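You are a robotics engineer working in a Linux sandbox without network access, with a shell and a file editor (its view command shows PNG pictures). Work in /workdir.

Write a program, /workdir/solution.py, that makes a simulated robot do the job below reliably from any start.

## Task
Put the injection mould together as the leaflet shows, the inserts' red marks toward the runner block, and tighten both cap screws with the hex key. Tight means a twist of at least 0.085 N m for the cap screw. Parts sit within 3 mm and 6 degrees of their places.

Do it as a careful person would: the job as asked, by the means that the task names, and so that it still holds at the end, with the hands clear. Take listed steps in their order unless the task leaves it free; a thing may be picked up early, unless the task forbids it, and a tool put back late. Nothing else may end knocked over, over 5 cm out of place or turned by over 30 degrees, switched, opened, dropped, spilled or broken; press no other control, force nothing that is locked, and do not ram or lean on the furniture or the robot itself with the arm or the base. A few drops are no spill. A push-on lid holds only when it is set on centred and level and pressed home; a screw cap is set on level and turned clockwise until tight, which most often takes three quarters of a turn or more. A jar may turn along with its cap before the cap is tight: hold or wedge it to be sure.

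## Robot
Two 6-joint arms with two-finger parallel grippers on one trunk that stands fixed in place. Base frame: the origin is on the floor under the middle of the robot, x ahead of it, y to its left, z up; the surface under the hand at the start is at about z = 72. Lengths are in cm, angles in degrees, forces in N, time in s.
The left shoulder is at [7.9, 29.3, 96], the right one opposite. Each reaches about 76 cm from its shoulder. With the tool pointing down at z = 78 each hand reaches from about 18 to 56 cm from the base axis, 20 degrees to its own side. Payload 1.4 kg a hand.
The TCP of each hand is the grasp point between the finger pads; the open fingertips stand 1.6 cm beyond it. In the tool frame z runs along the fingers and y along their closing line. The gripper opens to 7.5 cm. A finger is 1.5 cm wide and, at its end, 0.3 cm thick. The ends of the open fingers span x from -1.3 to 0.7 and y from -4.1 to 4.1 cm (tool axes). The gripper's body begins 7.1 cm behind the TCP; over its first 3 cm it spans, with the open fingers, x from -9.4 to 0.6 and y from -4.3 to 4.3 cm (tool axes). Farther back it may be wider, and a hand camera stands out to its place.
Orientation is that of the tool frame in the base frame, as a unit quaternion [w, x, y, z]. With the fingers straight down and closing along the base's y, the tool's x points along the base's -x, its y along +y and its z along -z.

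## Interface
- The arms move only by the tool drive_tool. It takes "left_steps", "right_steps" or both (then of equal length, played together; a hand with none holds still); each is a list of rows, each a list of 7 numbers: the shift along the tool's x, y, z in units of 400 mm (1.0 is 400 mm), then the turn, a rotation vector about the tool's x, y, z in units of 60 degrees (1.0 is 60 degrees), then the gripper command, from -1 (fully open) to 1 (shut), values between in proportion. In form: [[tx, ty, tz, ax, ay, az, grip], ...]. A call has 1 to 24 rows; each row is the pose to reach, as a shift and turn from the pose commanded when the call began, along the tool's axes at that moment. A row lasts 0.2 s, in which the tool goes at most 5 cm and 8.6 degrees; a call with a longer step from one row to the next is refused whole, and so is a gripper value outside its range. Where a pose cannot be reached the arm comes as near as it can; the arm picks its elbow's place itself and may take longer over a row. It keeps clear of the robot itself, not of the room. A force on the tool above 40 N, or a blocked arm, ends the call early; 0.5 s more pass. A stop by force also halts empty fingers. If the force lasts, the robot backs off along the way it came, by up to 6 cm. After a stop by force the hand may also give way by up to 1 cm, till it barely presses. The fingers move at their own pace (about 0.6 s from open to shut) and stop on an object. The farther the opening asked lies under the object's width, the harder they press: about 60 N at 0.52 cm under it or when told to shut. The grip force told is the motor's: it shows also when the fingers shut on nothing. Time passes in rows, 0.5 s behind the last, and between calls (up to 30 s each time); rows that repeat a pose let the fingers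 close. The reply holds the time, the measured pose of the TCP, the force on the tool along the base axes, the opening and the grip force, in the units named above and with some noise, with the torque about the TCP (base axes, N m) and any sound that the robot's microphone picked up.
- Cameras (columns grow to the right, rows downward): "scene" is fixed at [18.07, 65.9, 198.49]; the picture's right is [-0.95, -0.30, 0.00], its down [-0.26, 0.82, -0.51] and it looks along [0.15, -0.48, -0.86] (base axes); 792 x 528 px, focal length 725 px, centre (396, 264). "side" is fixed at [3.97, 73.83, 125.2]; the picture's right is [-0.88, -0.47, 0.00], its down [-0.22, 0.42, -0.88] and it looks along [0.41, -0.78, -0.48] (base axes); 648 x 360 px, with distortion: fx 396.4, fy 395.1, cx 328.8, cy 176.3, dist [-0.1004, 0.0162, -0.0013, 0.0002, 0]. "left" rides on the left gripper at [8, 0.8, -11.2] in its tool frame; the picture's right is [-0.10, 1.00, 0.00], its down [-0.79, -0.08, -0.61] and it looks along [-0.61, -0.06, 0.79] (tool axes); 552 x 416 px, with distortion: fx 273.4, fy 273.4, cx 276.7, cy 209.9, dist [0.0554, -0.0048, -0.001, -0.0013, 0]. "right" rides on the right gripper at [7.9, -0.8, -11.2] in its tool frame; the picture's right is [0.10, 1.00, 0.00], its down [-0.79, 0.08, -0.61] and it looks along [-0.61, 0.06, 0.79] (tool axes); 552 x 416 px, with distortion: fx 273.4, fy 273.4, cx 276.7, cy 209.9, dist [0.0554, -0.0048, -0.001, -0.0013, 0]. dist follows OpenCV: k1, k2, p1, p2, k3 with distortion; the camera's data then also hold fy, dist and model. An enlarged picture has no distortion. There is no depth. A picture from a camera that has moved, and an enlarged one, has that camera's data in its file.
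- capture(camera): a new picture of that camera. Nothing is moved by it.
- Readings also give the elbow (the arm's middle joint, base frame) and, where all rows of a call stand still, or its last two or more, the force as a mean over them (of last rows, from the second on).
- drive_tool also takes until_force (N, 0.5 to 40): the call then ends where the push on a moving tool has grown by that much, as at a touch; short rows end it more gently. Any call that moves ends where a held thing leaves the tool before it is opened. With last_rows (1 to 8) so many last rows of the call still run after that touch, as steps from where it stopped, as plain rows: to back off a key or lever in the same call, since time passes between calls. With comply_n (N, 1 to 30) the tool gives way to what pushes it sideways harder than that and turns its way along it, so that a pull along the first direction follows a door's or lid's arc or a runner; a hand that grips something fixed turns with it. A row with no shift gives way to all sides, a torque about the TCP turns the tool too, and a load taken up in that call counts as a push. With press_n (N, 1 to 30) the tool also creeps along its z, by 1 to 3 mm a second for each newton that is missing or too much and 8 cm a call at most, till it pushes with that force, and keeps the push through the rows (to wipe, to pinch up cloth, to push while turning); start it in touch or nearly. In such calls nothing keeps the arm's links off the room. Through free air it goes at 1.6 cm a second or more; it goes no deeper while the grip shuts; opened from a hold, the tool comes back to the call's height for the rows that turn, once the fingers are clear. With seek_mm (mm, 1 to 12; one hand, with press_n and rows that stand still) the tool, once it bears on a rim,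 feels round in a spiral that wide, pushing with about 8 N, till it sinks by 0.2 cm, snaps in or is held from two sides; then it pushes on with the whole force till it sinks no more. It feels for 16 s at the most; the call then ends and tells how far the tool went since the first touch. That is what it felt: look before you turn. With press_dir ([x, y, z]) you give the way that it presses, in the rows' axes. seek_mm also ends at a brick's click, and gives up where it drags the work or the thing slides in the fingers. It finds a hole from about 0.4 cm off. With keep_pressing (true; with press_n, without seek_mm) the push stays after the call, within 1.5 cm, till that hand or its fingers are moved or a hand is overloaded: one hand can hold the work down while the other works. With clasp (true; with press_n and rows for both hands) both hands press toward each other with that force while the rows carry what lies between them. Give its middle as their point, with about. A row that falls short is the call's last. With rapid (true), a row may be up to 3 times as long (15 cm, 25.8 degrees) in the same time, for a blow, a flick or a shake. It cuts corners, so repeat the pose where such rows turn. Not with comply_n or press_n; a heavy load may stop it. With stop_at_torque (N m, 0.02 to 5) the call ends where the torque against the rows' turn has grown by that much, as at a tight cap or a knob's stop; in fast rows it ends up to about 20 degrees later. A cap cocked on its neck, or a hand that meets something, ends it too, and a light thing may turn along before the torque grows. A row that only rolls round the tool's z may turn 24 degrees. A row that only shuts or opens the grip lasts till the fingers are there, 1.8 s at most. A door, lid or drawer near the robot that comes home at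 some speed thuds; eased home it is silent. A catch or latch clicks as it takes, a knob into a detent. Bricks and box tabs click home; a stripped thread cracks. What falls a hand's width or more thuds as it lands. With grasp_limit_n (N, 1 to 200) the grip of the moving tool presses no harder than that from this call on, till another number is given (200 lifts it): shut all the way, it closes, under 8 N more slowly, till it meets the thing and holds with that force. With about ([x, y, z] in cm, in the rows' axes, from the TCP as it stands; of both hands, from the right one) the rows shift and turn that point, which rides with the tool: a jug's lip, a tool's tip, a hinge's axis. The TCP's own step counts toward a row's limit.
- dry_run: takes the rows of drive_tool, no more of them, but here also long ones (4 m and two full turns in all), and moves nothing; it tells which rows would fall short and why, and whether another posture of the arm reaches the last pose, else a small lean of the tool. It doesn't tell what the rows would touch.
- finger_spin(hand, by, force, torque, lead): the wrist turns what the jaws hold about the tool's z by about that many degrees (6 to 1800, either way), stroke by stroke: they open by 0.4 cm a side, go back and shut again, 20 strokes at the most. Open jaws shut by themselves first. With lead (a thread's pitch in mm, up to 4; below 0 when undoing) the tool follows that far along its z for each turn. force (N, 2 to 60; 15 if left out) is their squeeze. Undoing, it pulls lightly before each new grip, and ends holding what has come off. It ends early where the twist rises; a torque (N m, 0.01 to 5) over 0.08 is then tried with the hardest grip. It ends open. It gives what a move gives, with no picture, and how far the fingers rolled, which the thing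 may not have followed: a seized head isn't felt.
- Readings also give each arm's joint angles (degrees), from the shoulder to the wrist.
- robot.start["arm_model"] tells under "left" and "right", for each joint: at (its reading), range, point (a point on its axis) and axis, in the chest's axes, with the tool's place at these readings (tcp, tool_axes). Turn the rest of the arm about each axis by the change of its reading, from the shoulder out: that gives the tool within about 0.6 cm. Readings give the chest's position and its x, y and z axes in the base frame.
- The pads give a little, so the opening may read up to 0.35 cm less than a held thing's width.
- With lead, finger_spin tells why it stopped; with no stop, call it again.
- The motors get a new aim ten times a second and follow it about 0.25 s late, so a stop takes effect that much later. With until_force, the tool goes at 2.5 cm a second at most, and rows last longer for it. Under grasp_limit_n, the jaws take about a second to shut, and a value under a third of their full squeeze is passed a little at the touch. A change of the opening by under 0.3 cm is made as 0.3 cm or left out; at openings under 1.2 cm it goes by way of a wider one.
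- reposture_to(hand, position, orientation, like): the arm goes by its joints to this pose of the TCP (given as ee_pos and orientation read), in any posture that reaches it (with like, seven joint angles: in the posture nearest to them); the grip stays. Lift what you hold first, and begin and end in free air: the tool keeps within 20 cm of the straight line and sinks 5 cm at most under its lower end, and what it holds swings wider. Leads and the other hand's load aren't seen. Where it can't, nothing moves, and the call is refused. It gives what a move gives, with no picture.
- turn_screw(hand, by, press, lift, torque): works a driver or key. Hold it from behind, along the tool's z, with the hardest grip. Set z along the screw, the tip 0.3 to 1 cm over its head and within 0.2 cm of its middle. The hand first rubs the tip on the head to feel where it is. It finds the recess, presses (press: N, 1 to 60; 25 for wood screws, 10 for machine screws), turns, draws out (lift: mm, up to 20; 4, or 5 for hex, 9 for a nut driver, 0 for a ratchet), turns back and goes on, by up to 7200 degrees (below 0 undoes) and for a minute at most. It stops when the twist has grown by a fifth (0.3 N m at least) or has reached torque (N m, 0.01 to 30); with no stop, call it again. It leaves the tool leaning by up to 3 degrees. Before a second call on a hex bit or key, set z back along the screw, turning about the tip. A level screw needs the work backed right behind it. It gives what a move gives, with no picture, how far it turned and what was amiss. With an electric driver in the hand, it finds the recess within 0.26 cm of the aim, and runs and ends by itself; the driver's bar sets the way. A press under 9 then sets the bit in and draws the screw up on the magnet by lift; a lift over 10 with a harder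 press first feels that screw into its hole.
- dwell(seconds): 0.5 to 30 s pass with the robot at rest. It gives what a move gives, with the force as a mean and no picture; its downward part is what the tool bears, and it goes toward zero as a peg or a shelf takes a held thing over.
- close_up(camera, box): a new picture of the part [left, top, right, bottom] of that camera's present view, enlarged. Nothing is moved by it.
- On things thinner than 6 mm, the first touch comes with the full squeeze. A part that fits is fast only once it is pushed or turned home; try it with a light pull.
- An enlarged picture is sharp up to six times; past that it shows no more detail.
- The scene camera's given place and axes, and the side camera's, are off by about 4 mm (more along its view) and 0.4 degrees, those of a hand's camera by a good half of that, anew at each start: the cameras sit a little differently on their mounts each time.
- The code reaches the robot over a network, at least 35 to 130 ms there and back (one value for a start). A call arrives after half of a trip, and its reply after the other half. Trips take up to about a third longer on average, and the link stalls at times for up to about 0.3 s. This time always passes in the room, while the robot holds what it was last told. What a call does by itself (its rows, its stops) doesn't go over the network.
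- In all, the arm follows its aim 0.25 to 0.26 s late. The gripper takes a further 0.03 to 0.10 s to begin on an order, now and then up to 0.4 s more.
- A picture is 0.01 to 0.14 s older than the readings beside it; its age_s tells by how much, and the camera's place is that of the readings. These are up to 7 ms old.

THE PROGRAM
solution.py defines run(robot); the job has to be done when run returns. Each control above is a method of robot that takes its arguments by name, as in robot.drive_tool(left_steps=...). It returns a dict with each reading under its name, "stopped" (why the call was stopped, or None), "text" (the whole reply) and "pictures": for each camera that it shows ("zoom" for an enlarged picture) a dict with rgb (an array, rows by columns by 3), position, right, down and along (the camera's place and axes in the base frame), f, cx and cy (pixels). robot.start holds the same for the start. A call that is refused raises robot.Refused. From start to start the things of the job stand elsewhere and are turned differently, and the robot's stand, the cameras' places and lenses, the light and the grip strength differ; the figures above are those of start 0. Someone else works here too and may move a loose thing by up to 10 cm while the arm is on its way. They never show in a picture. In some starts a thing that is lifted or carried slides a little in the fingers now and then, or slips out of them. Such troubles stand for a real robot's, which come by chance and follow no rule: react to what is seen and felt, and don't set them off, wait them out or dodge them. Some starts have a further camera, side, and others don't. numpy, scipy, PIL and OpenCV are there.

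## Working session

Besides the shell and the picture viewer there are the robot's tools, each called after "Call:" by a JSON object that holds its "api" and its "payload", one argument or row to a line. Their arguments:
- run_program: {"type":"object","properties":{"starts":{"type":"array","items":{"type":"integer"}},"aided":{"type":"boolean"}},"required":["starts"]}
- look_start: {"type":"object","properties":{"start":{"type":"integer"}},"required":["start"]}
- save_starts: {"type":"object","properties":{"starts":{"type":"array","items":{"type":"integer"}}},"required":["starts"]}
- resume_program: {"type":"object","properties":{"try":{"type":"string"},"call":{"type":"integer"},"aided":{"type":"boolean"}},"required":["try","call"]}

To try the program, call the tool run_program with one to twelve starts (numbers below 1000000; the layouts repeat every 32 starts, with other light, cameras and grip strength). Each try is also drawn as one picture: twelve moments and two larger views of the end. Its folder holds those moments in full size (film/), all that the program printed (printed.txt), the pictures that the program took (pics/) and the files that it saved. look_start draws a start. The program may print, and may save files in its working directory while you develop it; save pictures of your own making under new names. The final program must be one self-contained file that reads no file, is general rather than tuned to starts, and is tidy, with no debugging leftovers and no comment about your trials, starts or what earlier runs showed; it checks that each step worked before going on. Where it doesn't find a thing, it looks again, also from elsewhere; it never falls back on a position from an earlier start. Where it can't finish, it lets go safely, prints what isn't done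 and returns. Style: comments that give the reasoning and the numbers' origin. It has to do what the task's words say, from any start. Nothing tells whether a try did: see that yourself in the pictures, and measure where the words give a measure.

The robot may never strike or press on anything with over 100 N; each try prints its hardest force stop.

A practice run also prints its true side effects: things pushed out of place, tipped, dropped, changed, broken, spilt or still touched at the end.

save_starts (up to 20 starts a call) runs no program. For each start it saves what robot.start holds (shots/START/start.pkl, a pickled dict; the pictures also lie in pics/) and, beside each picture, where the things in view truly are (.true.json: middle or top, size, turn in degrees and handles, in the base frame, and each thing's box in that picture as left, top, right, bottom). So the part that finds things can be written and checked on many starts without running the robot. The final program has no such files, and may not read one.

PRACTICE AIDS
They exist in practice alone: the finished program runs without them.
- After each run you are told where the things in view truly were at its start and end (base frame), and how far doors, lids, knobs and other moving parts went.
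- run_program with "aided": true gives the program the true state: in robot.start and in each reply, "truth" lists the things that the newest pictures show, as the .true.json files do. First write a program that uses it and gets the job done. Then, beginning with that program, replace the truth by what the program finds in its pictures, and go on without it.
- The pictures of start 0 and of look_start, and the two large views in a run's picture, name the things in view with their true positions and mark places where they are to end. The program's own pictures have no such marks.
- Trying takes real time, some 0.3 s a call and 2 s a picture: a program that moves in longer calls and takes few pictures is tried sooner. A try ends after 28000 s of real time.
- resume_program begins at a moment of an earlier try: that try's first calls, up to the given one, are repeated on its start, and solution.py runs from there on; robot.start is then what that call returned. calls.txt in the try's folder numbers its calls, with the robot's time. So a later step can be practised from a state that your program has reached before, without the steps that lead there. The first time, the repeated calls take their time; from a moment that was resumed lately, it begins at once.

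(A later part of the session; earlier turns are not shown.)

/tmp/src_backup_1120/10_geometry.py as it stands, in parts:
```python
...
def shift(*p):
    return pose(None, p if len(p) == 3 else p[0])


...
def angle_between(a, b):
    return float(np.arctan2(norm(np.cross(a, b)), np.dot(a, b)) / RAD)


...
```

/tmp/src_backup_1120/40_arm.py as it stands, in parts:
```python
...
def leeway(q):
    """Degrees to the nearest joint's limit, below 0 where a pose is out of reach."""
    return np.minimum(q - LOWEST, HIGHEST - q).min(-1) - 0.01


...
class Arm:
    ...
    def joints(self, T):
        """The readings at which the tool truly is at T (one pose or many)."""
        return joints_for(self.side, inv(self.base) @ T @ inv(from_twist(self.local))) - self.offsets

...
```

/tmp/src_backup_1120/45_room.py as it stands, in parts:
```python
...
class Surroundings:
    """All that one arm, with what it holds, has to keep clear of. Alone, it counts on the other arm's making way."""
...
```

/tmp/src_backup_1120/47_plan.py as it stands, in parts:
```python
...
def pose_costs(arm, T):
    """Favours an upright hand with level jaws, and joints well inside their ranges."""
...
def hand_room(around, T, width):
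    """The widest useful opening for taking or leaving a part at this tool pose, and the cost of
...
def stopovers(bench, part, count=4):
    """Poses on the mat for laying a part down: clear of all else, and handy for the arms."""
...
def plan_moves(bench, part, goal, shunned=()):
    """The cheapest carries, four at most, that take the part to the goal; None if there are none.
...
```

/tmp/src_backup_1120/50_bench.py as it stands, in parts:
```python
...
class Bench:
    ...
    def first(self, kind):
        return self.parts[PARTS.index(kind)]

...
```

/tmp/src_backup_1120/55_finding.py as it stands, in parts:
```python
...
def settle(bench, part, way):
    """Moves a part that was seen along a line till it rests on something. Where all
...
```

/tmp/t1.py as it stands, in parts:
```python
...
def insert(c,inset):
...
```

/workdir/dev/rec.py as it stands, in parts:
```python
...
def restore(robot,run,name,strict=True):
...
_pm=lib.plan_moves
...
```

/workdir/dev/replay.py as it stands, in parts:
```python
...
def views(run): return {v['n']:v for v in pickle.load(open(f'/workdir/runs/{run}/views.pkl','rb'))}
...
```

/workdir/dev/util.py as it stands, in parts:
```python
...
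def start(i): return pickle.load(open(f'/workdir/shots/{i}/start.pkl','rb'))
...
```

```bash
cd /workdir; grep -n "STEP 2" runs/047_start88/log.txt; awk '/=== STEP 2/{f=1} f' runs/047_start88/log.txt | grep -vE "certainty|False" | head -40 | cut -c1-200; cat dev/sh.py; ls runs/047_start88/film
```

```text
888:=== STEP 2 fitting a runner block t 424.7 call 295 cpu 39
=== STEP 2 fitting a runner block t 424.7 call 295 cpu 39
PLAN runner block [13.47 16.81  1.2 ] [('left', 35, 15, (np.float64(4.000000000000001), np.float64(4.000000000000001)), array([-11.,  13.,   0.]), ''), ('right', 36, 0, (np.float64(4.000000000000001),
> take runner block
    follow 13 [23.56  1.25  1.1  -2.84 19.38 76.1 ] err [ 0.1  -0.05  0.5  -0.06 -0.06 -0.31] tip [-0.17  0.18 -0.19]
  look #651 left t=432.5 ok=True 200/203 [ 0.04 -0.01  0.01 -0.11 -0.02  0.01]
  track #652 runner block True 0.95/362 [ 0.01  0.07 -0.07  0.23 -0.07 -0.04]
    follow 3 [-0.05  1.27  1.66 -3.61  0.12  0.29] err [ 0.05 -0.04 -0.05  0.31  0.08  0.11] tip [-0.06  0.09  0.05]
  track #653 runner block True 0.86/385 [-0.03 -0.06  0.05 -0.21  0.55  0.05]
    follow 3 [-0.19  2.02 -0.43 -1.07  0.17  0.04] err [ 0.06 -0.2  -0.46 -0.13 -0.08  0.06] tip [ 0.35 -0.15  0.38]
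  track #654 runner block True 0.88/337 [ 0.06 -0.11  0.03 -0.16  0.37  0.01]
    follow 2 [-0.13 -0.55  2.54 -1.33 -0.01  0.04] err [ 0.06  0.23  0.15 -0.17 -0.08 -0.04] tip [-0.07  0.08 -0.26]
  track #655 runner block True 0.92/410 [-0.03  0.12 -0.03  0.15  0.12  0.11]
    follow 1 [ 0.04 -0.1  -0.88  0.36  0.07  0.04] err [ 0.03  0.09  0.08  0.25 -0.08 -0.04] tip [-0.16  0.09 -0.12]
  track #656 runner block True 0.91/412 [-0.07  0.07 -0.04  0.07  0.44  0.18]
    jerk [-0.51  0.26  0.  ] -> [-0.01 -0.01 -0.02 -0.52  0.4   0.  ]
  track #657 runner block True 0.90/385 [-0.01  0.07 -0.05  0.14  0.34  0.01]
    follow 5 [ 0.01 -2.74 -2.79  5.53 -0.   -0.01] err [ 0.02 -0.41  1.09 -0.65  0.01  0.01] tip [-0.13  0.09 -0.13]
  track #658 runner block True 0.90/286 [-0.01  0.03  0.   -0.03  0.    0.17]
> lay_down
    STOP drive_tool stopped in row 4 (left hand): the held thing left the tool; the commanded pose is now the measured one
    TEXT 315 stopped in row 4 (left hand): the held thing left the tool; the commanded pose is now the measured one
PRINT the runner block has slipped out of the fingers
> recover runner block
    follow 5 [ 0.01 -0.04 -7.89  7.92 -0.   -0.01] err [-0.02  0.56 -1.3   0.48  0.   -0.09] tip [ 0.19 -0.11  0.12]
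  look #659 left t=449.9 ok=True 167/168 [ 0.06  0.07  0.03 -0.04  0.17 -0.  ]
  track #660 runner block True 0.90/337 [ 0.19  0.05 -0.02 -1.31  0.26  0.55]
  track #661 runner block True 0.90/367 [0.08 0.03 0.02 0.03 0.27 0.05]
  track #663 runner block True 0.66/357 [ 0.22  0.02 -0.05  3.62 -2.1   0.39]
  track #664 runner block True 0.67/384 [-0.02 -0.    0.05  0.07  0.03 -0.06]
  track #665 runner block True 0.80/351 [ 0.2   0.06  0.11 -1.   -3.98 15.89]
  track #666 runner block True 0.91/368 [ 0.08  0.03  0.02 -0.21  0.27  0.05]
  track #669 runner block True 0.67/266 [-0.05  0.01 -0.02  2.07  0.77  3.  ]
  track #670 runner block True 0.63/351 [-0.08 -0.11  0.02 -0.88  2.31  0.34]
> search
> second_look runner block
    follow 28 [ 51.02 -63.82  74.59   0.09  -9.49 -38.6 ] err [-0.21  1.   -0.1   0.01  0.09 -0.2 ] tip [ 0.04 -0.03 -0.31]
    follow 16 [ 52.35  53.11 -46.57 -25.56  24.72  40.38] err [ 0.16 -1.52  1.13 -0.49  0.08  0.03] tip [-0.18  0.11  0.8 ]
  look #672 right t=465.6 ok=True 297/302 [ 0.24  0.04  0.07 -0.16  0.3   0.23]
  track #673 runner block True 0.91/367 [ 0.08  0.19  0.01 -0.28  0.08  0.03]
  track #674 runner block True 0.90/421 [ 0.04  0.02 -0.04  0.09  0.04  0.05]
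import sys,glob,cv2
from util import sheet
ims=[]
for a in sys.argv[1:]:
    if '_' in a: d=a;continue
    x,_,y=a.partition('-')
    for i in range(int(x),int(y or x)+1): ims+=[cv2.imread(f) for f in glob.glob(f'/workdir/runs/{d}/dbg/{i:04d}_*.jpg')]
sheet(ims,3 if len(ims)>4 else 2,scale=1 if len(ims)<=6 else .85)
00_0s.png
01_30s.png
02_53s.png
03_77s.png
04_109s.png
05_138s.png
06_170s.png
07_213s.png
08_268s.png
09_338s.png
10_425s.png
11_507s.png
```

```bash
cd /workdir; ./p dev/sh.py 047_start88 658 659 666 672 674 701
```

```text
(no output)
```

View /tmp/a.png

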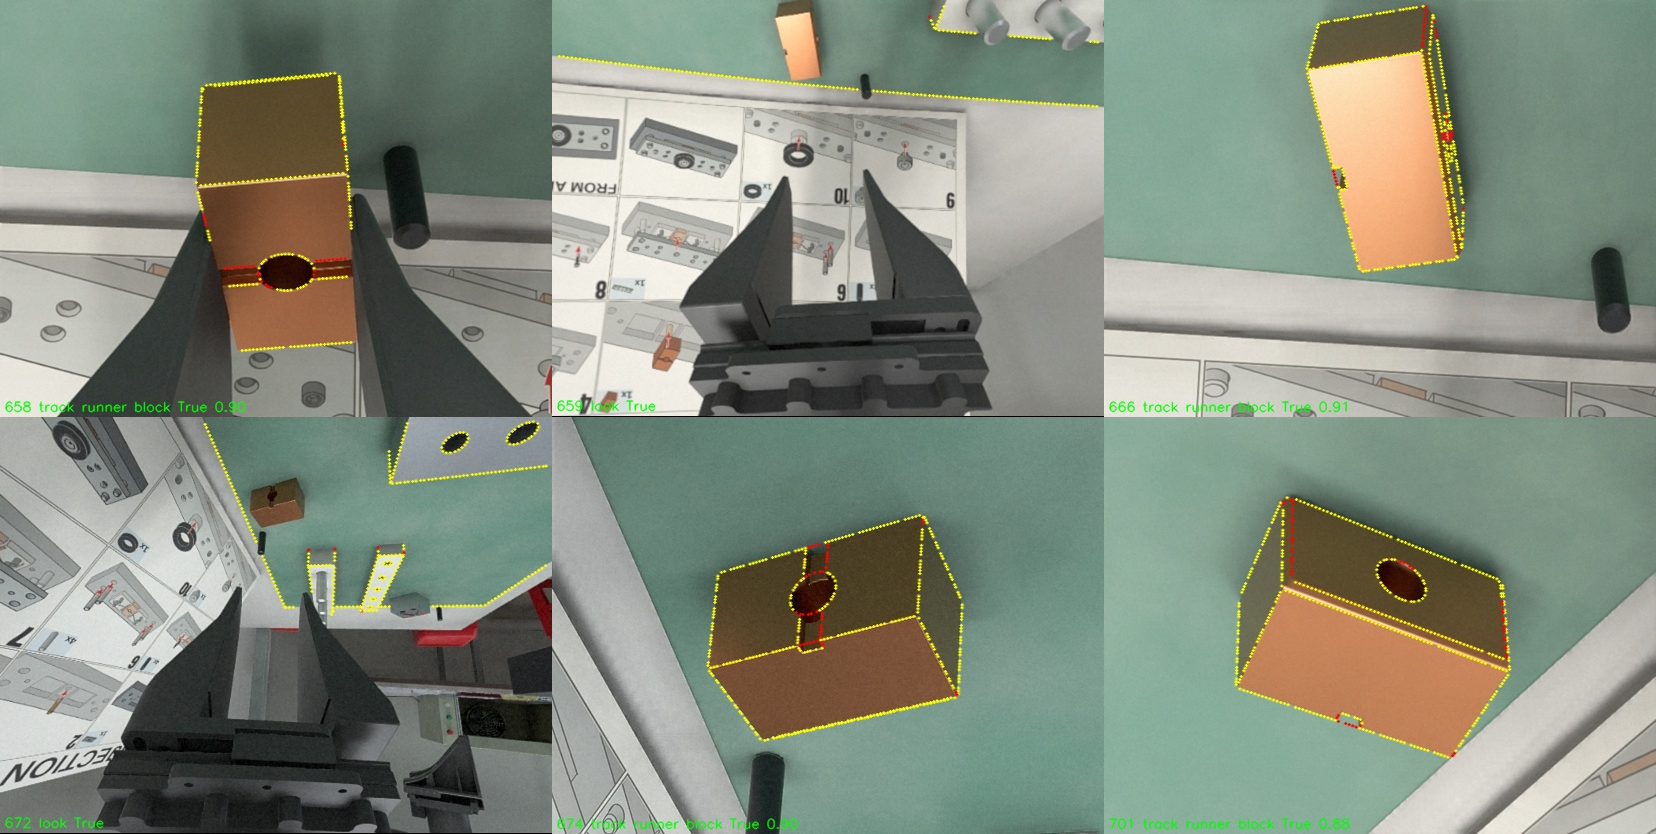

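```bash
cd /workdir; cat src/50_bench.py; cat > /tmp/an6.py <<'E'
import sys;sys.path.insert(0,'/workdir/dev')
import rec,pickle
from lib import *
import lib
class R: start=dict(start(0)); Refused=Exception
b=rec.restore(R(),'047_start88','1')
V=pickle.load(open('/workdir/runs/047_start88/views.pkl','rb'))
P=[v for v in V if v['n']==701][0]['P']
p=b.first(RUNNER);p.T=P;print(P)
lib.settle(b,p,Z);print(p.T)
k=p.kind
for arm in b.arms:
  around=Surroundings(b,arm,ignore=p,alone=True)
  for gi,g in enumerate(k.grasps):
    for S in k.turns:
      T=p.T@S@g.G;c=pose_costs(arm,T)
      if c<NEVER: print(arm.name,gi,g.width,'lean',round(angle_between(-Z,T[:3,2])),round(float(c),1),hand_room(around,T,g.width))
E
./p /tmp/an6.py
```

```text
# ---------------------------------------------------------------- the bench

PADS = np.array([0, 0, 1.1])       # where the fingers hold things, in the tool's frame
# How a held part may lie off the pose in which it was gripped, about the pads: it can't move along the closing line.
HELD_FAST, SLIPPED = spread(0.06, 0.03, 0.04, 0.5, 1.2, 0.6), spread(0.25, 0.04, 0.3, 1, 7, 1.5)


class Bench:
    def __init__(self, robot):
        self.robot = robot
        self.arms = [Arm(robot, "left"), Arm(robot, "right")]
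        self.mat, self.racks, self.bolster = (Body(s(), np.eye(4)) for s in (mat_shape, racks_shape, bolster_shape))
        self.fixtures, self.mat.margin = [self.mat, self.racks, self.bolster], -0.15
        self.leaflet = Body(leaflet_shape(), np.eye(4))
        self.parts = [Part(kind) for kind in PARTS]
        self.chance = np.random.default_rng(0)
        for arm in self.arms:       # a first guess, till the station has been found: in the middle of the arms' reach
            arm.base = shift(-44, 14, -72.8)

    def other(self, arm):
        return self.arms[arm is self.arms[0]]

    def lying_about(self, *but):
        held = [arm.held for arm in self.arms]
        return [p for p in self.parts if p.T is not None and p not in held and p not in but]

    def things(self, *but):
        return Crowd([(s, b.T) for b in [self.racks, self.bolster] + self.lying_about(*but) for s in b.shape.solids])

    # ---- moving

    def travel(self, arm, q):
        way = Surroundings(self, arm).route(q) if leeway(q) > 0 else None
        if way is None:
            raise Setback(f"no free way for the {arm.name} arm")
        path = [arm.q]
        for corner in way:
            # Rows of about 3 cm or 7 degrees; a rest at each corner keeps the lagging arm from cutting it.
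            n = int(np.abs((corner - path[-1]) / (4, 4, 5, 6, 6, 7)).max()) + 1
            ease = np.linspace(0, 1, n + 3)[1:]
            path += list(path[-1] + np.outer(ease - 0.1 * np.sin(2 * np.pi * ease), corner - path[-1]))
        arm.arrive(path[1:], 2.5)

    def go(self, arm, T):
        self.park(self.other(arm))
        self.travel(arm, arm.joints(T))
        arm.relax()

    def park(self, arm):
        if np.abs(arm.q - arm.parked).max() > 5:
            self.travel(arm, arm.parked)

    # ---- seeing

    def first(self, kind):
        return self.parts[PARTS.index(kind)]

    def missing(self):
        return [p for p in self.parts if p.T is None]

    def measure_mount(self, arm):
        """The camera sits some millimetres off its given place; the fingertips show where."""
        arm.set_grip(3.2)
        fingers = Body(hand_shape(round(arm.opening, 2)), np.eye(4))
        view = arm.picture(at(arm.tool(), [(0.6, -2.4, 1.6), (0.6, 2.4, 1.6), (0.6, 0, -2.5)]), 0.6)
        view.T, view.hiders = arm.mount, []
        found = align(view, [fingers], spread(0.25, 0.25, 0.35, 0.2, 0.2, 0.2), [], camera=True)[1] > 0.7
        if found:
            arm.mount = view.T
        return found

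    def look(self, arm, points=None, border=1.0, but=None):
        """Takes a picture, and sets the arm's pose right by what it shows of the station."""
        covariance, H = arm.camera_doubt()
        view = arm.picture(points, border)
        if arm.held is not None:
            view.hiders.append(Body(arm.held.shape, inv(arm.mount) @ arm.grasp, margin=0.15))
        # A scrap of the mat's edge in an enlarged picture would mislead more than it tells.
        marks = self.fixtures[points is not None:] + [p for p in self.lying_about(but) if p.fitted and not p.kind.round]
        # The fit searches across the picture; at first the camera may also be rolled farther than it reaches.
        for roll in (0,) if arm.located else (0, -3, 3, -6, 6, -9, 9):
            view.T = arm.camera() @ turn(roll * Z)
            good, share, information = align(view, marks, covariance, self.lying_about(*marks), camera=True)
            view.located = good > 20 and share > 0.45 if arm.located else good > 100 and share > 0.65
            if view.located:
                break
        if view.located:
            arm.correct(view.T, information, covariance, H)
        view.T = arm.camera()
        return view

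    def look_at_mould(self, arm):
        """The plate shifts by a millimetre or two on its pillars. This look doesn't go by it, but measures it."""
        plate = self.first(PLATE)
        view = self.look(arm, but=plate)
        if plate.fitted and view.located:
            self.track(view, plate, spread(0.08, 0.08, 0.001, 0.001, 0.001, 0.3))
        return view

    def in_mould(self, T):
        """A place in the mould, moved along with the plate once that is on."""
        plate = self.first(PLATE)
        return plate.T @ inv(PLATE_SEAT) @ T if plate.fitted else T

    def track(self, view, part, doubt):
        """Sets a part's pose right from a picture. False, and no change, if it isn't about there."""
        before = part.T
        good, share, information = align(view, [part], doubt, self.fixtures + self.lying_about(part))
        if good < 12 or share < 0.5:
            part.T = before
            return False
        part.doubt = np.linalg.inv(np.linalg.inv(doubt) + information / 2)
        return True

    def measure_grasp(self, arm, view, slides=()):
        """Sets the held part's pose in the hand right. False if it isn't seen there any more. A rod that has
        slid along itself fits but for its end: with slides to try (cm), each side of the outline has to fit."""
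        part, view.hiders = arm.held, view.hiders[:1]
        gripped, fits, hidden = arm.tool() @ arm.gripped, [], False
        for doubt, slid in [(HELD_FAST, 0), (SLIPPED, 0)] + [(SLIPPED, slid) for slid in slides]:
            part.T, score = gripped @ shift(0, 0, slid), 0
            if self.track(view, part, carried(doubt, inv(arm.gripped) @ shift(PADS))):
                outline = view.outlines[0]
                score = min(part.match, outline.weakest_side() + 0.6 if slides else 1)
                # A slip that hardly shows would be one along the line of sight, of which a picture tells too little.
                moved = np.linalg.norm(outline.uv - view.project(at(gripped, outline.edges[:, :3])), axis=1).max()
                if doubt is HELD_FAST or moved > 0.2 * view.scale(part.middle()):
                    fits.append((score - 0.12 * (doubt is SLIPPED), doubt is SLIPPED, part.T))
            hidden |= doubt is HELD_FAST and part.seen < 25
            if score > 0.75 or doubt is HELD_FAST and part.seen < 70:
                break
        if fits:
            _, slipped, part.T = max(fits, key=lambda f: f[0])
            arm.grasp = inv(arm.tool()) @ part.T
            if slipped:
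                arm.gripped, arm.slipped = arm.grasp, True
        part.T = arm.tool() @ arm.grasp
        return bool(fits) or hidden or part.shape.polished
PRINT [[-0.01  0.97  0.23 12.75]
 [ 0.02  0.23 -0.97 15.69]
 [-1.   -0.   -0.02  1.11]
 [ 0.    0.    0.    1.  ]]
PRINT [[-0.    0.97  0.23 12.75]
 [ 0.    0.23 -0.97 15.69]
 [-1.   -0.   -0.    1.1 ]
 [ 0.    0.    0.    1.  ]]
PRINT left 3 4.2 lean 45 1.7 (1000.0, None)
PRINT left 4 4.2 lean 30 0.8 (np.float64(0.0), np.float64(6.0))
PRINT left 5 4.2 lean 15 3.6 (np.float64(0.0), np.float64(6.0))
PRINT left 51 4.2 lean 45 1.7 (1000.0, None)
PRINT left 52 4.2 lean 30 0.8 (np.float64(0.0), np.float64(6.0))
PRINT left 53 4.2 lean 15 3.6 (np.float64(0.0), np.float64(6.0))
PRINT left 123 2.4000000000000004 lean 45 1.7 (np.float64(3.675526809692382), np.float64(4.2))
PRINT left 124 2.4000000000000004 lean 30 0.8 (np.float64(0.0), np.float64(4.2))
PRINT left 125 2.4000000000000004 lean 15 3.1 (np.float64(0.0), np.float64(4.2))
PRINT left 135 2.4000000000000004 lean 45 1.7 (np.float64(3.675526809692382), np.float64(4.2))
PRINT left 136 2.4000000000000004 lean 30 0.8 (np.float64(0.0), np.float64(4.2))
PRINT left 137 2.4000000000000004 lean 15 3.1 (np.float64(0.0), np.float64(4.2))
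PRINT right 123 2.4000000000000004 lean 45 1.7 (np.float64(3.675526809692382), np.float64(4.2))
PRINT right 124 2.4000000000000004 lean 30 2.5 (np.float64(0.0), np.float64(4.2))
PRINT right 135 2.4000000000000004 lean 45 1.7 (np.float64(3.675526809692382), np.float64(4.2))
PRINT right 136 2.4000000000000004 lean 30 2.5 (np.float64(0.0), np.float64(4.2))
```

```bash
cd /workdir; cat > /tmp/an6.py <<'E'
import sys;sys.path.insert(0,'/workdir/dev')
import rec,pickle,time
from lib import *
import lib
class R: start=dict(start(0)); Refused=Exception
b=rec.restore(R(),'047_start88','1')
V=pickle.load(open('/workdir/runs/047_start88/views.pkl','rb'))
P=[v for v in V if v['n']==701][0]['P']
p=b.first(RUNNER);p.T=P
lib.settle(b,p,Z)
calls=[];hr=lib.hand_room
def hr2(a,T,w):
    r=hr(a,T,w);calls.append((a.arm.name,T[:3,3],round(angle_between(-Z,T[:3,2])),r[0]));return r
lib.hand_room=hr2
t=time.time();m=rec._pm(b,p,STEPS[1][1],[]);print(m,len(calls),time.time()-t)
print([T[:3,3] for T in stopovers(b,p)][::24])
import collections
print(collections.Counter((c[0],tuple(np.round(c[1][:2]/3)*3),c[2],c[3]>=NEVER) for c in calls).most_common(25))
E
./p /tmp/an6.py
```

```text
PRINT None 382 2.3736917972564697
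PRINT [array([-6., 18.,  0.]), array([-9., 28.,  0.]), array([-10.,  -2.,   0.]), array([-11.,  13.,   0.])]
PRINT [(('left', (np.float64(-6.0), np.float64(18.0)), 45, True), 32), (('left', (np.float64(-9.0), np.float64(27.0)), 45, True), 26), (('left', (np.float64(-12.0), np.float64(12.0)), 45, True), 20), (('right', (np.float64(-9.0), np.float64(-3.0)), 45, True), 18), (('left', (np.float64(-9.0), np.float64(30.0)), 45, True), 18), (('right', (np.float64(-6.0), np.float64(18.0)), 45, True), 18), (('right', (np.float64(-9.0), np.float64(-3.0)), 0, np.False_), 16), (('right', (np.float64(-12.0), np.float64(12.0)), 0, np.False_), 14), (('left', (np.float64(-12.0), np.float64(-3.0)), 45, True), 14), (('right', (np.float64(-12.0), np.float64(-0.0)), 45, True), 12), (('right', (np.float64(-9.0), np.float64(12.0)), 45, True), 12), (('left', (np.float64(-9.0), np.float64(15.0)), 45, True), 12), (('right', (np.float64(-6.0), np.float64(18.0)), 0, np.False_), 12), (('left', (np.float64(-9.0), np.float64(-0.0)), 45, True), 12), (('left', (np.float64(-9.0), np.float64(27.0)), 0, np.False_), 10), (('left', (np.float64(-6.0), np.float64(18.0)), 30, np.False_), 8), (('right', (np.float64(-0.0), np.float64(0.0)), 15, True), 8), (('left', (np.float64(-9.0), np.float64(27.0)), 30, np.False_), 7), (('left', (np.float64(-12.0), np.float64(-3.0)), 30, True), 6), (('left', (np.float64(-12.0), np.float64(12.0)), 30, True), 6), (('right', (np.float64(-12.0), np.float64(15.0)), 45, True), 6), (('right', (np.float64(-12.0), np.float64(12.0)), 45, True), 6), (('right', (np.float64(-9.0), np.float64(27.0)), 45, True), 6), (('right', (np.float64(-9.0), np.float64(-0.0)), 45, True), 6), (('left', (np.float64(-9.0), np.float64(-0.0)), 30, np.False_), 5)]
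```

```bash
cd /workdir; awk '/=== STEP 18/{f=1} f' runs/047_start65/log.txt | grep -vE "follow" | cut -c1-170 | head -70; awk '/=== STEP 18/{f=1} f' runs/047_start65/log.txt | grep -c "look #"
```

```text
=== STEP 18 fitting a locating ring t 1761.5 call 1353 cpu 80
PLAN locating ring [  4.12 -50.41  -0.25] [('right', 4, 40, (6.6, 6.6), array([-10.,  19.,   0.]), ''), ('right', 0, 0, (6.6, 6.6), array([0. , 0. , 5.4]), '')]
> take locating ring
  look #941 right t=1771.6 ok=True 67/67 [ 0.24  0.18  0.03 -0.04  0.    0.09]
  track #942 locating ring False 0.03/215 [0. 0. 0. 0. 0. 0.]
  track #943 locating ring False 0.04/213 [0. 0. 0. 0. 0. 0.]
PRINT the locating ring isn't where it was
> recover locating ring
  look #944 right t=1774.6 ok=True 58/58 [ 0.07 -0.01  0.03  0.12  0.04  0.1 ]
  track #945 locating ring True 0.95/216 [-0.29  0.1   0.07 -0.56 -0.26 -0.11]
  track #946 locating ring True 0.98/216 [-0.06  0.04  0.04 -0.64 -0.35 -0.02]
    certainty locating ring 0.98 match 0.98 [ 12.88 -53.25  -0.21]
> search
> second_look locating ring
  look #947 right t=1778.2 ok=True 134/136 [-0.03 -0.01  0.04 -0.17  0.17 -0.05]
  track #948 locating ring True 0.96/206 [-0.15  0.04  0.04 -0.2  -0.2  -0.78]
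  track #949 locating ring True 0.97/206 [-0.03  0.01  0.02 -0.22 -0.25 -0.  ]
    certainty locating ring 0.97 match 0.97 [ 12.7  -53.27  -0.23]
> second_look locating ring
  look #950 right t=1781.8 ok=True 145/151 [-0.04 -0.08 -0.07  0.03  0.01 -0.03]
  track #951 locating ring True 0.97/110 [ 0.02 -0.04  0.04 -0.11 -0.06 -0.  ]
  track #952 locating ring True 0.97/111 [-0.   -0.01  0.   -0.16 -0.11 -0.  ]
    certainty locating ring 0.97 match 0.97 [ 12.68 -53.3   -0.25]
> second_look locating ring
  look #953 right t=1786.2 ok=True 384/392 [-0.07 -0.01 -0.02  0.06 -0.17  0.06]
  look #954 right t=1789.6 ok=True 272/285 [-0.08  0.01 -0.03 -0.1  -0.08 -0.08]
  look #955 right t=1793.6 ok=True 483/497 [-0.03 -0.02 -0.01  0.02 -0.04 -0.1 ]
  look #956 right t=1797.4 ok=True 139/139 [ 0.2   0.03  0.11 -0.06  0.21  0.07]
  look #957 right t=1801.2 ok=True 373/392 [-0.12 -0.02  0.01 -0.02  0.08 -0.04]
  look #958 right t=1806.8 ok=True 55/56 [ 0.13  0.13 -0.04 -0.01 -0.14 -0.01]
  track #959 locating ring True 0.91/238 [-0.07  0.02  0.12 -0.31 -0.18 -0.1 ]
  track #960 locating ring True 0.90/239 [-0.05  0.04  0.05 -0.45 -0.34 -0.07]
    certainty locating ring 0.90 match 0.90 [ 12.82 -53.29  -0.2 ]
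> second_look locating ring
  look #961 right t=1814.5 ok=True 461/468 [-0.2  -0.21 -0.    0.01 -0.21  0.09]
  look #962 right t=1818.6 ok=True 538/564 [ 0.07  0.15  0.03  0.08  0.22 -0.17]
  look #963 right t=1822.2 ok=True 334/346 [ 0.   -0.06 -0.1  -0.05 -0.21  0.17]
  look #964 right t=1825.4 ok=True 544/576 [ 0.    0.09  0.09  0.08  0.07 -0.09]
  look #965 left t=1836.6 ok=True 510/540 [ 0.03 -0.1   0.02  0.04 -0.04  0.14]
  track #966 locating ring False 0.28/105 [0. 0. 0. 0. 0. 0.]
  look #967 right t=1845.7 ok=True 372/378 [-0.06 -0.07 -0.03 -0.04 -0.14  0.11]
  look #968 right t=1850.1 ok=True 501/512 [ 0.08 -0.03  0.05 -0.08  0.47 -0.05]
  look #969 right t=1854.0 ok=True 457/529 [-0.05 -0.03 -0.04  0.07 -0.14 -0.06]
  look #970 left t=1865.3 ok=True 384/400 [ 0.03 -0.05  0.07  0.09 -0.25  0.01]
  look #971 right t=1878.4 ok=True 421/433 [ 0.    0.05  0.08 -0.28 -0.3   0.09]
  look #972 left t=1888.8 ok=True 267/274 [ 0.    0.05 -0.11 -0.12 -0.11 -0.17]
  look #973 right t=1897.5 ok=True 579/619 [-0.07 -0.   -0.05  0.33 -0.03  0.08]
  look #974 right t=1903.5 ok=True 347/375 [ 0.14  0.04  0.08 -0.36  0.26 -0.09]
  look #975 right t=1907.7 ok=True 400/415 [-0.05 -0.03 -0.11  0.22 -0.02 -0.12]
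  look #976 left t=1917.3 ok=True 177/188 [-0.13 -0.04  0.11  0.2  -0.15 -0.06]
  look #977 right t=1928.0 ok=True 132/133 [0.14 0.04 0.06 0.07 0.12 0.16]
  track #978 locating ring True 0.96/211 [ 0.05  0.02  0.04 -0.15 -0.15  0.01]
  track #979 locating ring True 0.97/211 [-0.02  0.    0.01 -0.16 -0.22 -0.  ]
    certainty locating ring 0.97 match 0.97 [ 12.7  -53.24  -0.24]
> second_look locating ring
  look #980 right t=1931.2 ok=True 152/157 [-0.03 -0.05 -0.06  0.04  0.05 -0.05]
  track #981 locating ring True 0.96/112 [ 0.02 -0.05  0.03 -0.01 -0.01 -0.03]
  track #982 locating ring True 0.94/108 [ 0.   -0.    0.   -0.03 -0.04 -0.  ]
    certainty locating ring 0.94 match 0.94 [ 12.64 -53.28  -0.25]
> second_look locating ring
  look #983 right t=1935.5 ok=True 431/443 [-0.06  0.03  0.    0.06 -0.11  0.14]
  track #984 hex key True 0.99/280 [ 0.01 -0.    0.01 -0.05 -0.05  0.05]
  look #985 right t=1939.2 ok=True 268/272 [-0.07  0.09  0.06 -0.03 -0.6  -0.4 ]
  look #986 right t=1943.0 ok=True 373/388 [-0.03 -0.08  0.02 -0.39  0.29  0.33]
  look #987 right t=1947.5 ok=True 139/139 [ 0.15 -0.06 -0.04  0.35  0.27 -0.07]
  look #988 right t=1951.9 ok=True 427/434 [-0.14  0.09 -0.01 -0.15 -0.2  -0.14]
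  look #989 right t=1955.4 ok=True 386/394 [-0.08 -0.03 -0.02 -0.04 -0.06  0.11]
  look #990 right t=1960.2 ok=True 392/396 [ 0.04 -0.16  0.06  0.02 -0.09  0.01]
  look #991 right t=1964.2 ok=True 198/200 [ 0.28  0.11 -0.01  0.12  0.35 -0.11]
  look #992 right t=1972.5 ok=True 484/524 [-0.25 -0.01  0.03 -0.2  -0.24  0.11]
147
```

```bash
cd /workdir; cat > /tmp/an7.py <<'E'
import sys;sys.path.insert(0,'/workdir/dev')
import rec,pickle,time
from lib import *
import lib
class R: start=dict(start(0)); Refused=Exception
b=rec.restore(R(),'047_start65','17')
p=b.first(RING);p.T=shift(12.68,-53.3,-0.8)
t=time.time();m=lib.plan_moves(b,p,STEPS[-1][1],[]);print(time.time()-t)
k=p.kind;arm=b.arms[1]
around=Surroundings(b,arm,ignore=p,alone=True)
for gi,g in enumerate(k.grasps):
    for S in k.turns:
      T=p.T@S@g.G;c=pose_costs(arm,T);q=arm.joints(T)
      if c<NEVER or leeway(q)>-3: print(arm.name,gi,g.width,'lean',round(angle_between(-Z,T[:3,2])),round(float(c),1),np.round(q),round(float(leeway(q)),1),hand_room(around,T,g.width))
E
./p /tmp/an7.py; cat src/10_geometry.py | sed -n 120,226p
```

```text
PLAN locating ring [ 12.68 -53.3   -0.25] None
PRINT 0.018152475357055664
PRINT right 0 4.8 lean 0 1000.0 [-40.  87.  20.  76.  -0.  38.] 0.5 (1000.0, None)
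PRINT right 0 4.8 lean 0 1000.0 [-40.  87.  20.  76.  -0.  52.] 0.5 (1000.0, None)
PRINT right 0 4.8 lean 0 1000.0 [-39.  87.  20.  76.  -0.  67.] 0.5 (1000.0, None)
PRINT right 0 4.8 lean 0 1000.0 [-39.  87.  20.  76.  -0.  82.] 0.5 (1000.0, None)
PRINT right 0 4.8 lean 0 1000.0 [-39.  87.  20.  76.  -0.  97.] 0.5 (1000.0, None)
PRINT right 0 4.8 lean 0 1000.0 [-39.  87.  20.  76.  -1. 112.] 0.5 (1000.0, None)
PRINT right 0 4.8 lean 0 1000.0 [ -46.   87.   20.   76.   -1. -106.] 0.5 (1000.0, None)
PRINT right 0 4.8 lean 0 1000.0 [-46.  87.  20.  76.  -1. -91.] 0.5 (1000.0, None)
PRINT right 0 4.8 lean 0 1000.0 [-46.  87.  20.  76.  -1. -76.] 0.5 (1000.0, None)
PRINT right 0 4.8 lean 0 1000.0 [-46.  87.  20.  76.  -1. -62.] 0.5 (1000.0, None)
PRINT right 0 4.8 lean 0 1000.0 [-45.  87.  20.  76.  -1. -47.] 0.5 (1000.0, None)
PRINT right 0 4.8 lean 0 1000.0 [-44.  87.  20.  76.  -1. -33.] 0.5 (1000.0, None)
PRINT right 0 4.8 lean 0 1000.0 [-44.  87.  20.  76.  -0. -19.] 0.5 (1000.0, None)
PRINT right 0 4.8 lean 0 1000.0 [-43.  87.  20.  76.  -0.  -5.] 0.5 (1000.0, None)
PRINT right 0 4.8 lean 0 1000.0 [-42.  87.  20.  76.  -0.   9.] 0.5 (1000.0, None)
PRINT right 0 4.8 lean 0 1000.0 [-41.  87.  20.  76.  -0.  24.] 0.5 (1000.0, None)
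PRINT right 1 4.8 lean 15 1000.0 [-38.  89.  20.  86. -10.  35.] 0.0 (1000.0, None)
PRINT right 1 4.8 lean 15 1000.0 [-37.  88.  20.  84. -12.  49.] 0.5 (1000.0, None)
PRINT right 1 4.8 lean 15 1000.0 [-36.  88.  20.  81. -14.  63.] 0.5 (1000.0, None)
PRINT right 1 4.8 lean 15 1000.0 [-36.  88.  20.  77. -15.  78.] 0.5 (1000.0, None)
PRINT right 1 4.8 lean 15 1000.0 [-36.  88.  20.  73. -15.  93.] 0.5 (1000.0, None)
PRINT right 1 4.8 lean 15 1000.0 [-36.  88.  20.  69. -14. 109.] 0.5 (1000.0, None)
PRINT right 1 4.8 lean 15 1000.0 [ -50.   88.   20.   72.   14. -103.] 0.5 (1000.0, None)
PRINT right 1 4.8 lean 15 1000.0 [-50.  88.  20.  76.  14. -88.] 0.5 (1000.0, None)
PRINT right 1 4.8 lean 15 1000.0 [-49.  88.  20.  79.  13. -73.] 0.5 (1000.0, None)
PRINT right 1 4.8 lean 15 1000.0 [-49.  88.  20.  82.  12. -58.] 0.5 (1000.0, None)
PRINT right 1 4.8 lean 15 1000.0 [-47.  88.  20.  85.  10. -44.] 0.5 (1000.0, None)
PRINT right 1 4.8 lean 15 1000.0 [-46.  88.  20.  87.   7. -31.] -1.1 (1000.0, None)
PRINT right 1 4.8 lean 15 1000.0 [-44.  89.  20.  88.   3. -18.] -2.3 (1000.0, None)
PRINT right 1 4.8 lean 15 1000.0 [-43.  89.  20.  89.   0.  -5.] -2.9 (1000.0, None)
PRINT right 1 4.8 lean 15 1000.0 [-41.  89.  20.  89.  -3.   8.] -2.6 (1000.0, None)
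PRINT right 1 4.8 lean 15 1000.0 [-40.  89.  20.  88.  -7.  21.] -1.7 (1000.0, None)
PRINT right 2 4.8 lean 15 1000.0 [-43.  86.  20.  65.  10.  40.] 0.5 (1000.0, None)
PRINT right 2 4.8 lean 15 1000.0 [-43.  86.  20.  68.  12.  55.] 0.5 (1000.0, None)
PRINT right 2 4.8 lean 15 1000.0 [-43.  86.  20.  72.  14.  70.] 0.5 (1000.0, None)
PRINT right 2 4.8 lean 15 1000.0 [-43.  86.  20.  76.  14.  86.] 0.5 (1000.0, None)
PRINT right 2 4.8 lean 15 1000.0 [-43.  86.  20.  80.  14. 101.] 0.5 (1000.0, None)
PRINT right 2 4.8 lean 15 1000.0 [-43.  86.  20.  83.  13. 116.] -0.3 (1000.0, None)
PRINT right 2 4.8 lean 15 1000.0 [ -42.   86.   20.   81.  -15. -111.] 0.5 (1000.0, None)
PRINT right 2 4.8 lean 15 1000.0 [-42.  86.  20.  77. -16. -95.] 0.5 (1000.0, None)
PRINT right 2 4.8 lean 15 1000.0 [-42.  86.  20.  73. -15. -80.] 0.5 (1000.0, None)
PRINT right 2 4.8 lean 15 1000.0 [-42.  86.  20.  69. -14. -64.] 0.5 (1000.0, None)
PRINT right 2 4.8 lean 15 1000.0 [-42.  86.  20.  66. -12. -49.] 0.5 (1000.0, None)
PRINT right 2 4.8 lean 15 1000.0 [-42.  86.  20.  63.  -8. -34.] 0.5 (1000.0, None)
PRINT right 2 4.8 lean 15 1000.0 [-42.  86.  20.  62.  -5. -19.] 0.5 (1000.0, None)
PRINT right 2 4.8 lean 15 1000.0 [-43.  86.  20.  61.  -1.  -5.] 0.5 (1000.0, None)
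PRINT right 2 4.8 lean 15 1000.0 [-43.  86.  20.  62.   3.  10.] 0.5 (1000.0, None)
PRINT right 2 4.8 lean 15 1000.0 [-43.  86.  20.  63.   7.  25.] 0.5 (1000.0, None)
PRINT right 3 4.8 lean 28 1000.0 [-45.  87.  20.  55.  19.  40.] 0.5 (1000.0, None)
PRINT right 3 4.8 lean 28 1000.0 [-46.  86.  20.  62.  24.  55.] 0.5 (1000.0, None)
PRINT right 3 4.8 lean 28 1000.0 [-46.  86.  20.  69.  27.  72.] 0.5 (1000.0, None)
PRINT right 3 4.8 lean 28 1000.0 [-46.  87.  20.  77.  27.  89.] 0.5 (1000.0, None)
PRINT right 3 4.8 lean 28 1000.0 [-46.  87.  20.  84.  26. 106.] 0.5 (1000.0, None)
PRINT right 3 4.8 lean 28 1000.0 [ -39.   87.   20.   86.  -27. -116.] -0.2 (1000.0, None)
PRINT right 3 4.8 lean 28 1000.0 [-39.  87.  20.  79. -28. -99.] 0.5 (1000.0, None)
PRINT right 3 4.8 lean 28 1000.0 [-39.  87.  20.  71. -28. -82.] 0.5 (1000.0, None)
PRINT right 3 4.8 lean 28 1000.0 [-39.  87.  20.  63. -26. -65.] 0.5 (1000.0, None)
PRINT right 3 4.8 lean 28 1000.0 [-40.  87.  20.  57. -22. -49.] 0.5 (1000.0, None)
PRINT right 3 4.8 lean 28 1000.0 [-41.  87.  20.  52. -16. -33.] 0.5 (1000.0, None)
PRINT right 3 4.8 lean 28 1000.0 [-41.  87.  20.  49.  -9. -19.] 0.5 (1000.0, None)
PRINT right 3 4.8 lean 28 1000.0 [-42.  87.  20.  48.  -2.  -4.] 0.5 (1000.0, None)
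PRINT right 3 4.8 lean 28 1000.0 [-43.  87.  20.  48.   6.  10.] 0.5 (1000.0, None)
PRINT right 3 4.8 lean 28 1000.0 [-44.  87.  20.  51.  13.  24.] 0.5 (1000.0, None)
PRINT right 4 4.8 lean 40 1000.0 [-47.  88.  20.  45.  28.  38.] 0.5 (1000.0, None)
PRINT right 4 4.8 lean 40 1000.0 [-48.  88.  20.  55.  35.  55.] 0.5 (1000.0, None)
PRINT right 4 4.8 lean 40 1000.0 [-49.  87.  20.  66.  39.  74.] 0.5 (1000.0, None)
PRINT right 4 4.8 lean 40 1000.0 [-49.  88.  20.  78.  39.  93.] 0.5 (1000.0, None)
PRINT right 4 4.8 lean 40 1000.0 [ -36.   88.   20.   82.  -40. -104.] 0.5 (1000.0, None)
PRINT right 4 4.8 lean 40 1000.0 [-36.  88.  20.  70. -40. -84.] 0.5 (1000.0, None)
PRINT right 4 4.8 lean 40 1000.0 [-37.  88.  20.  57. -37. -65.] 0.5 (1000.0, None)
PRINT right 4 4.8 lean 40 1000.0 [-37.  88.  20.  47. -31. -47.] 0.5 (1000.0, None)
PRINT right 4 4.8 lean 40 1000.0 [-39.  88.  20.  40. -23. -31.] 0.5 (1000.0, None)
PRINT right 4 4.8 lean 40 1000.0 [-40.  89.  20.  35. -13. -17.] 0.5 (np.float64(9.306536794926432), 6.6)
PRINT right 4 4.8 lean 40 1000.0 [-42.  89.  20.  34.  -2.  -4.] 0.5 (np.float64(7.0055626642959385), 6.6)
PRINT right 4 4.8 lean 40 1000.0 [-44.  89.  20.  35.   9.   9.] 0.5 (np.float64(8.247732998158243), 6.6)
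PRINT right 4 4.8 lean 40 1000.0 [-46.  88.  20.  39.  19.  23.] 0.5 (np.float64(15.918536124626325), 5.5)
PRINT right 5 4.8 lean 46 1000.0 [-49.  89.  20.  39.  32.  36.] 0.5 (np.float64(7.8896545183913975), 6.6)
PRINT right 5 4.8 lean 46 1000.0 [-50.  89.  20.  50.  40.  54.] 0.5 (1000.0, None)
PRINT right 5 4.8 lean 46 1000.0 [-50.  88.  20.  65.  45.  74.] 0.5 (1000.0, None)
PRINT right 5 4.8 lean 46 1000.0 [-51.  88.  20.  80.  45.  96.] 0.5 (1000.0, None)
PRINT right 5 4.8 lean 46 1000.0 [ -35.   89.   20.   84.  -46. -107.] 0.5 (1000.0, None)
PRINT right 5 4.8 lean 46 1000.0 [-35.  88.  20.  69. -46. -85.] 0.5 (1000.0, None)
PRINT right 5 4.8 lean 46 1000.0 [-35.  89.  20.  54. -43. -64.] 0.5 (1000.0, None)
PRINT right 5 4.8 lean 46 1000.0 [-36.  89.  20.  42. -36. -45.] 0.5 (np.float64(11.046414257313517), 6.6)
PRINT right 5 4.8 lean 46 1000.0 [-38.  90.  20.  33. -26. -30.] 0.5 (1000.0, None)
PRINT right 5 4.8 lean 46 1000.0 [-40.  90.  20.  28. -15. -16.] 0.5 (np.float64(0.0), 6.6)
PRINT right 5 4.8 lean 46 1000.0 [-42.  90.  20.  26.  -2.  -4.] 0.5 (np.float64(0.0), 6.6)
PRINT right 5 4.8 lean 46 1000.0 [-45.  90.  20.  28.  10.   8.] 0.5 (np.float64(0.0), 6.6)
PRINT right 5 4.8 lean 46 1000.0 [-47.  90.  20.  32.  22.  21.] 0.5 (np.float64(0.0), 6.6)
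PRINT right 6 4.8 lean 51 1000.0 [-49.  90.  20.  34.  36.  35.] 0.5 (np.float64(0.0), 6.6)
PRINT right 6 4.8 lean 51 1000.0 [-51.  89.  20.  47.  45.  53.] 0.5 (np.float64(8.150801540638712), 6.6)
PRINT right 6 4.8 lean 51 1000.0 [-52.  89.  20.  63.  50.  75.] 0.5 (1000.0, None)
PRINT right 6 4.8 lean 51 1000.0 [-52.  89.  20.  81.  50.  98.] 0.5 (1000.0, None)
PRINT right 6 4.8 lean 51 1000.0 [ -34.   89.   20.   86.  -50. -110.] -0.5 (1000.0, None)
PRINT right 6 4.8 lean 51 1000.0 [-34.  89.  20.  69. -51. -86.] 0.5 (1000.0, None)
PRINT right 6 4.8 lean 51 1000.0 [-34.  90.  20.  51. -48. -63.] 0.5 (1000.0, None)
PRINT right 6 4.8 lean 51 1000.0 [-35.  90.  20.  36. -40. -44.] 0.5 (1000.0, None)
PRINT right 6 4.8 lean 51 1000.0 [-37.  91.  20.  27. -29. -28.] 0.5 (np.float64(10.35997867584228), 6.6)
PRINT right 6 4.8 lean 51 1000.0 [-39.  91.  20.  22. -16. -15.] 0.5 (np.float64(7.891502380371088), 6.6)
PRINT right 6 4.8 lean 51 1000.0 [-42.  91.  20.  20.  -2.  -4.] 0.5 (np.float64(7.316687107086176), 6.6)
PRINT right 6 4.8 lean 51 1000.0 [-45.  91.  20.  21.  11.   8.] 0.5 (np.float64(0.0), 6.6)
PRINT right 6 4.8 lean 51 1000.0 [-47.  91.  20.  26.  24.  20.] 0.5 (np.float64(0.0), 6.6)
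        b = self.faces[:, :3] @ eye + self.faces[:, 3] - margin
        t = a / np.where(np.abs(a - b) < 1e-9, 1e-9, a - b)
        enter = np.where((a > 0) & (b <= 0), t, 0).max(1)
        leave = np.where((a <= 0) & (b > 0), t, 1).min(1)
        return (enter < leave) & ~((a > 0) & (b > 0)).any(1)


def box(x, y, z):
    return Solid(list(itertools.product(x, y, z)))


class Crowd:
    """Many solids at their poses, for measuring many points' distances from them at once."""

    def __init__(self, placed):
        faces = [solid.faces @ inv(T) for solid, T in placed]
        self.firsts = np.cumsum([0] + [len(f) for f in faces[:-1]])
        self.faces = np.concatenate(faces).astype(np.float32)

    def clearance(self, points):
        beyond = self.faces[:, :3] @ points.T.astype(np.float32) + self.faces[:, 3:]
        return np.maximum.reduceat(beyond, self.firsts).min(0)


class Shape:
    """What a camera can see of a thing: sample points along its edges, the sides
    of its round parts, and the solids that hide other things or are in a hand's way.

    An edge point has a tangent, an outward direction, and a shade: 1 where the
    inner side is known to be the darker, -1 the lighter, 0 where light decides.
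    """

    def __init__(self, black=False):
        self.black = black     # such a thing shows only its outline against the background
        self.polished = False  # such a one mirrors what it stands on
        self.edges = np.zeros((0, 11))
        self.rods = []
        self.solids = []

    def add(self, points, tangents, outward, shade, step):
        n = len(points)
        self.edges = np.r_[self.edges, np.c_[points, np.broadcast_to(tangents, (n, 3)),
                                             np.broadcast_to(outward, (n, 3)),
                                             np.full(n, shade), np.full(n, step)]]
        return self

    def line(self, a, b, outward, shade=0):
        a, b = np.asarray(a, float), np.asarray(b, float)
        n = max(2, int(norm(b - a) / 0.07))
        points = a + np.outer((np.arange(n) + 1) / (n + 1), b - a)
        return self.add(points, unit(b - a), outward, shade, norm(b - a) / n)

    def outline(self, corners, shade=0):
        corners = np.asarray(corners, float)
        for a, b in zip(corners, np.roll(corners, -1, 0)):
            away, along = (a + b) / 2 - corners.mean(0), unit(b - a)
            self.line(a, b, unit(away - along * (away @ along)), shade)
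        return self

    def rectangle(self, x, y, z, shade=0):
        return self.outline([(x[0], y[0], z), (x[1], y[0], z), (x[1], y[1], z), (x[0], y[1], z)], shade)

    def rim(self, radius, z, centre=(0, 0), shade=1):
        """With a radius below 0, outward is toward the centre."""
        n = int(np.clip(abs(radius) * 110, 24, 120))
        outward = circle(1.0, n=n)
        return self.add(circle(radius, z, centre, n), np.cross(Z, outward), outward, shade, 2 * np.pi * abs(radius) / n)

    def block(self, x, y, z, foot=True, solid=True, shade=0):
        self.rectangle(x, y, z[1], shade)
        if foot:
            self.rectangle(x, y, z[0])
        for a, b in itertools.product(x, y):
            self.line((a, b, z[0]), (a, b, z[1]), unit([a - np.mean(x), b - np.mean(y), 0]))
        if solid:
            self.solids.append(box(x, y, z))
        return self

    def rod(self, radius, a, b, shade=0, solid=True):
        a, b = np.asarray(a, float), np.asarray(b, float)
        self.rods.append((radius, a, b, shade))
        if solid:
            section = circle(radius) @ swing(Z, unit(b - a)).T
            self.solids.append(Solid(np.r_[section + a, section + b]))
        return self

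    def seen_from(self, eye):
        """All edge points, with the outlines that the round parts show to this eye."""
        sides = Shape()
        for radius, a, b, shade in self.rods:
            axis = unit(b - a)
            toward = eye - a - axis * ((eye - a) @ axis)
            c = radius / max(norm(toward), radius * 1.01)
            for side in (-1, 1):
                outward = c * unit(toward) + side * np.sqrt(1 - c * c) * np.cross(axis, unit(toward))
                sides.line(a + radius * outward, b + radius * outward, outward, shade)
        return np.r_[self.edges, sides.edges]


class Body:
    """A shape at a pose. It hides what lies behind it or within the margin of its outline."""

    def __init__(self, shape, T, margin=0.08):
        self.shape, self.T, self.margin = shape, T, margin
        self.seen = 0          # edge points that were in view in the last fit
        self.length = 0.0      # of the edges that they stand for
        self.match = 0.0       # the share of them that lay on an edge of the picture
```

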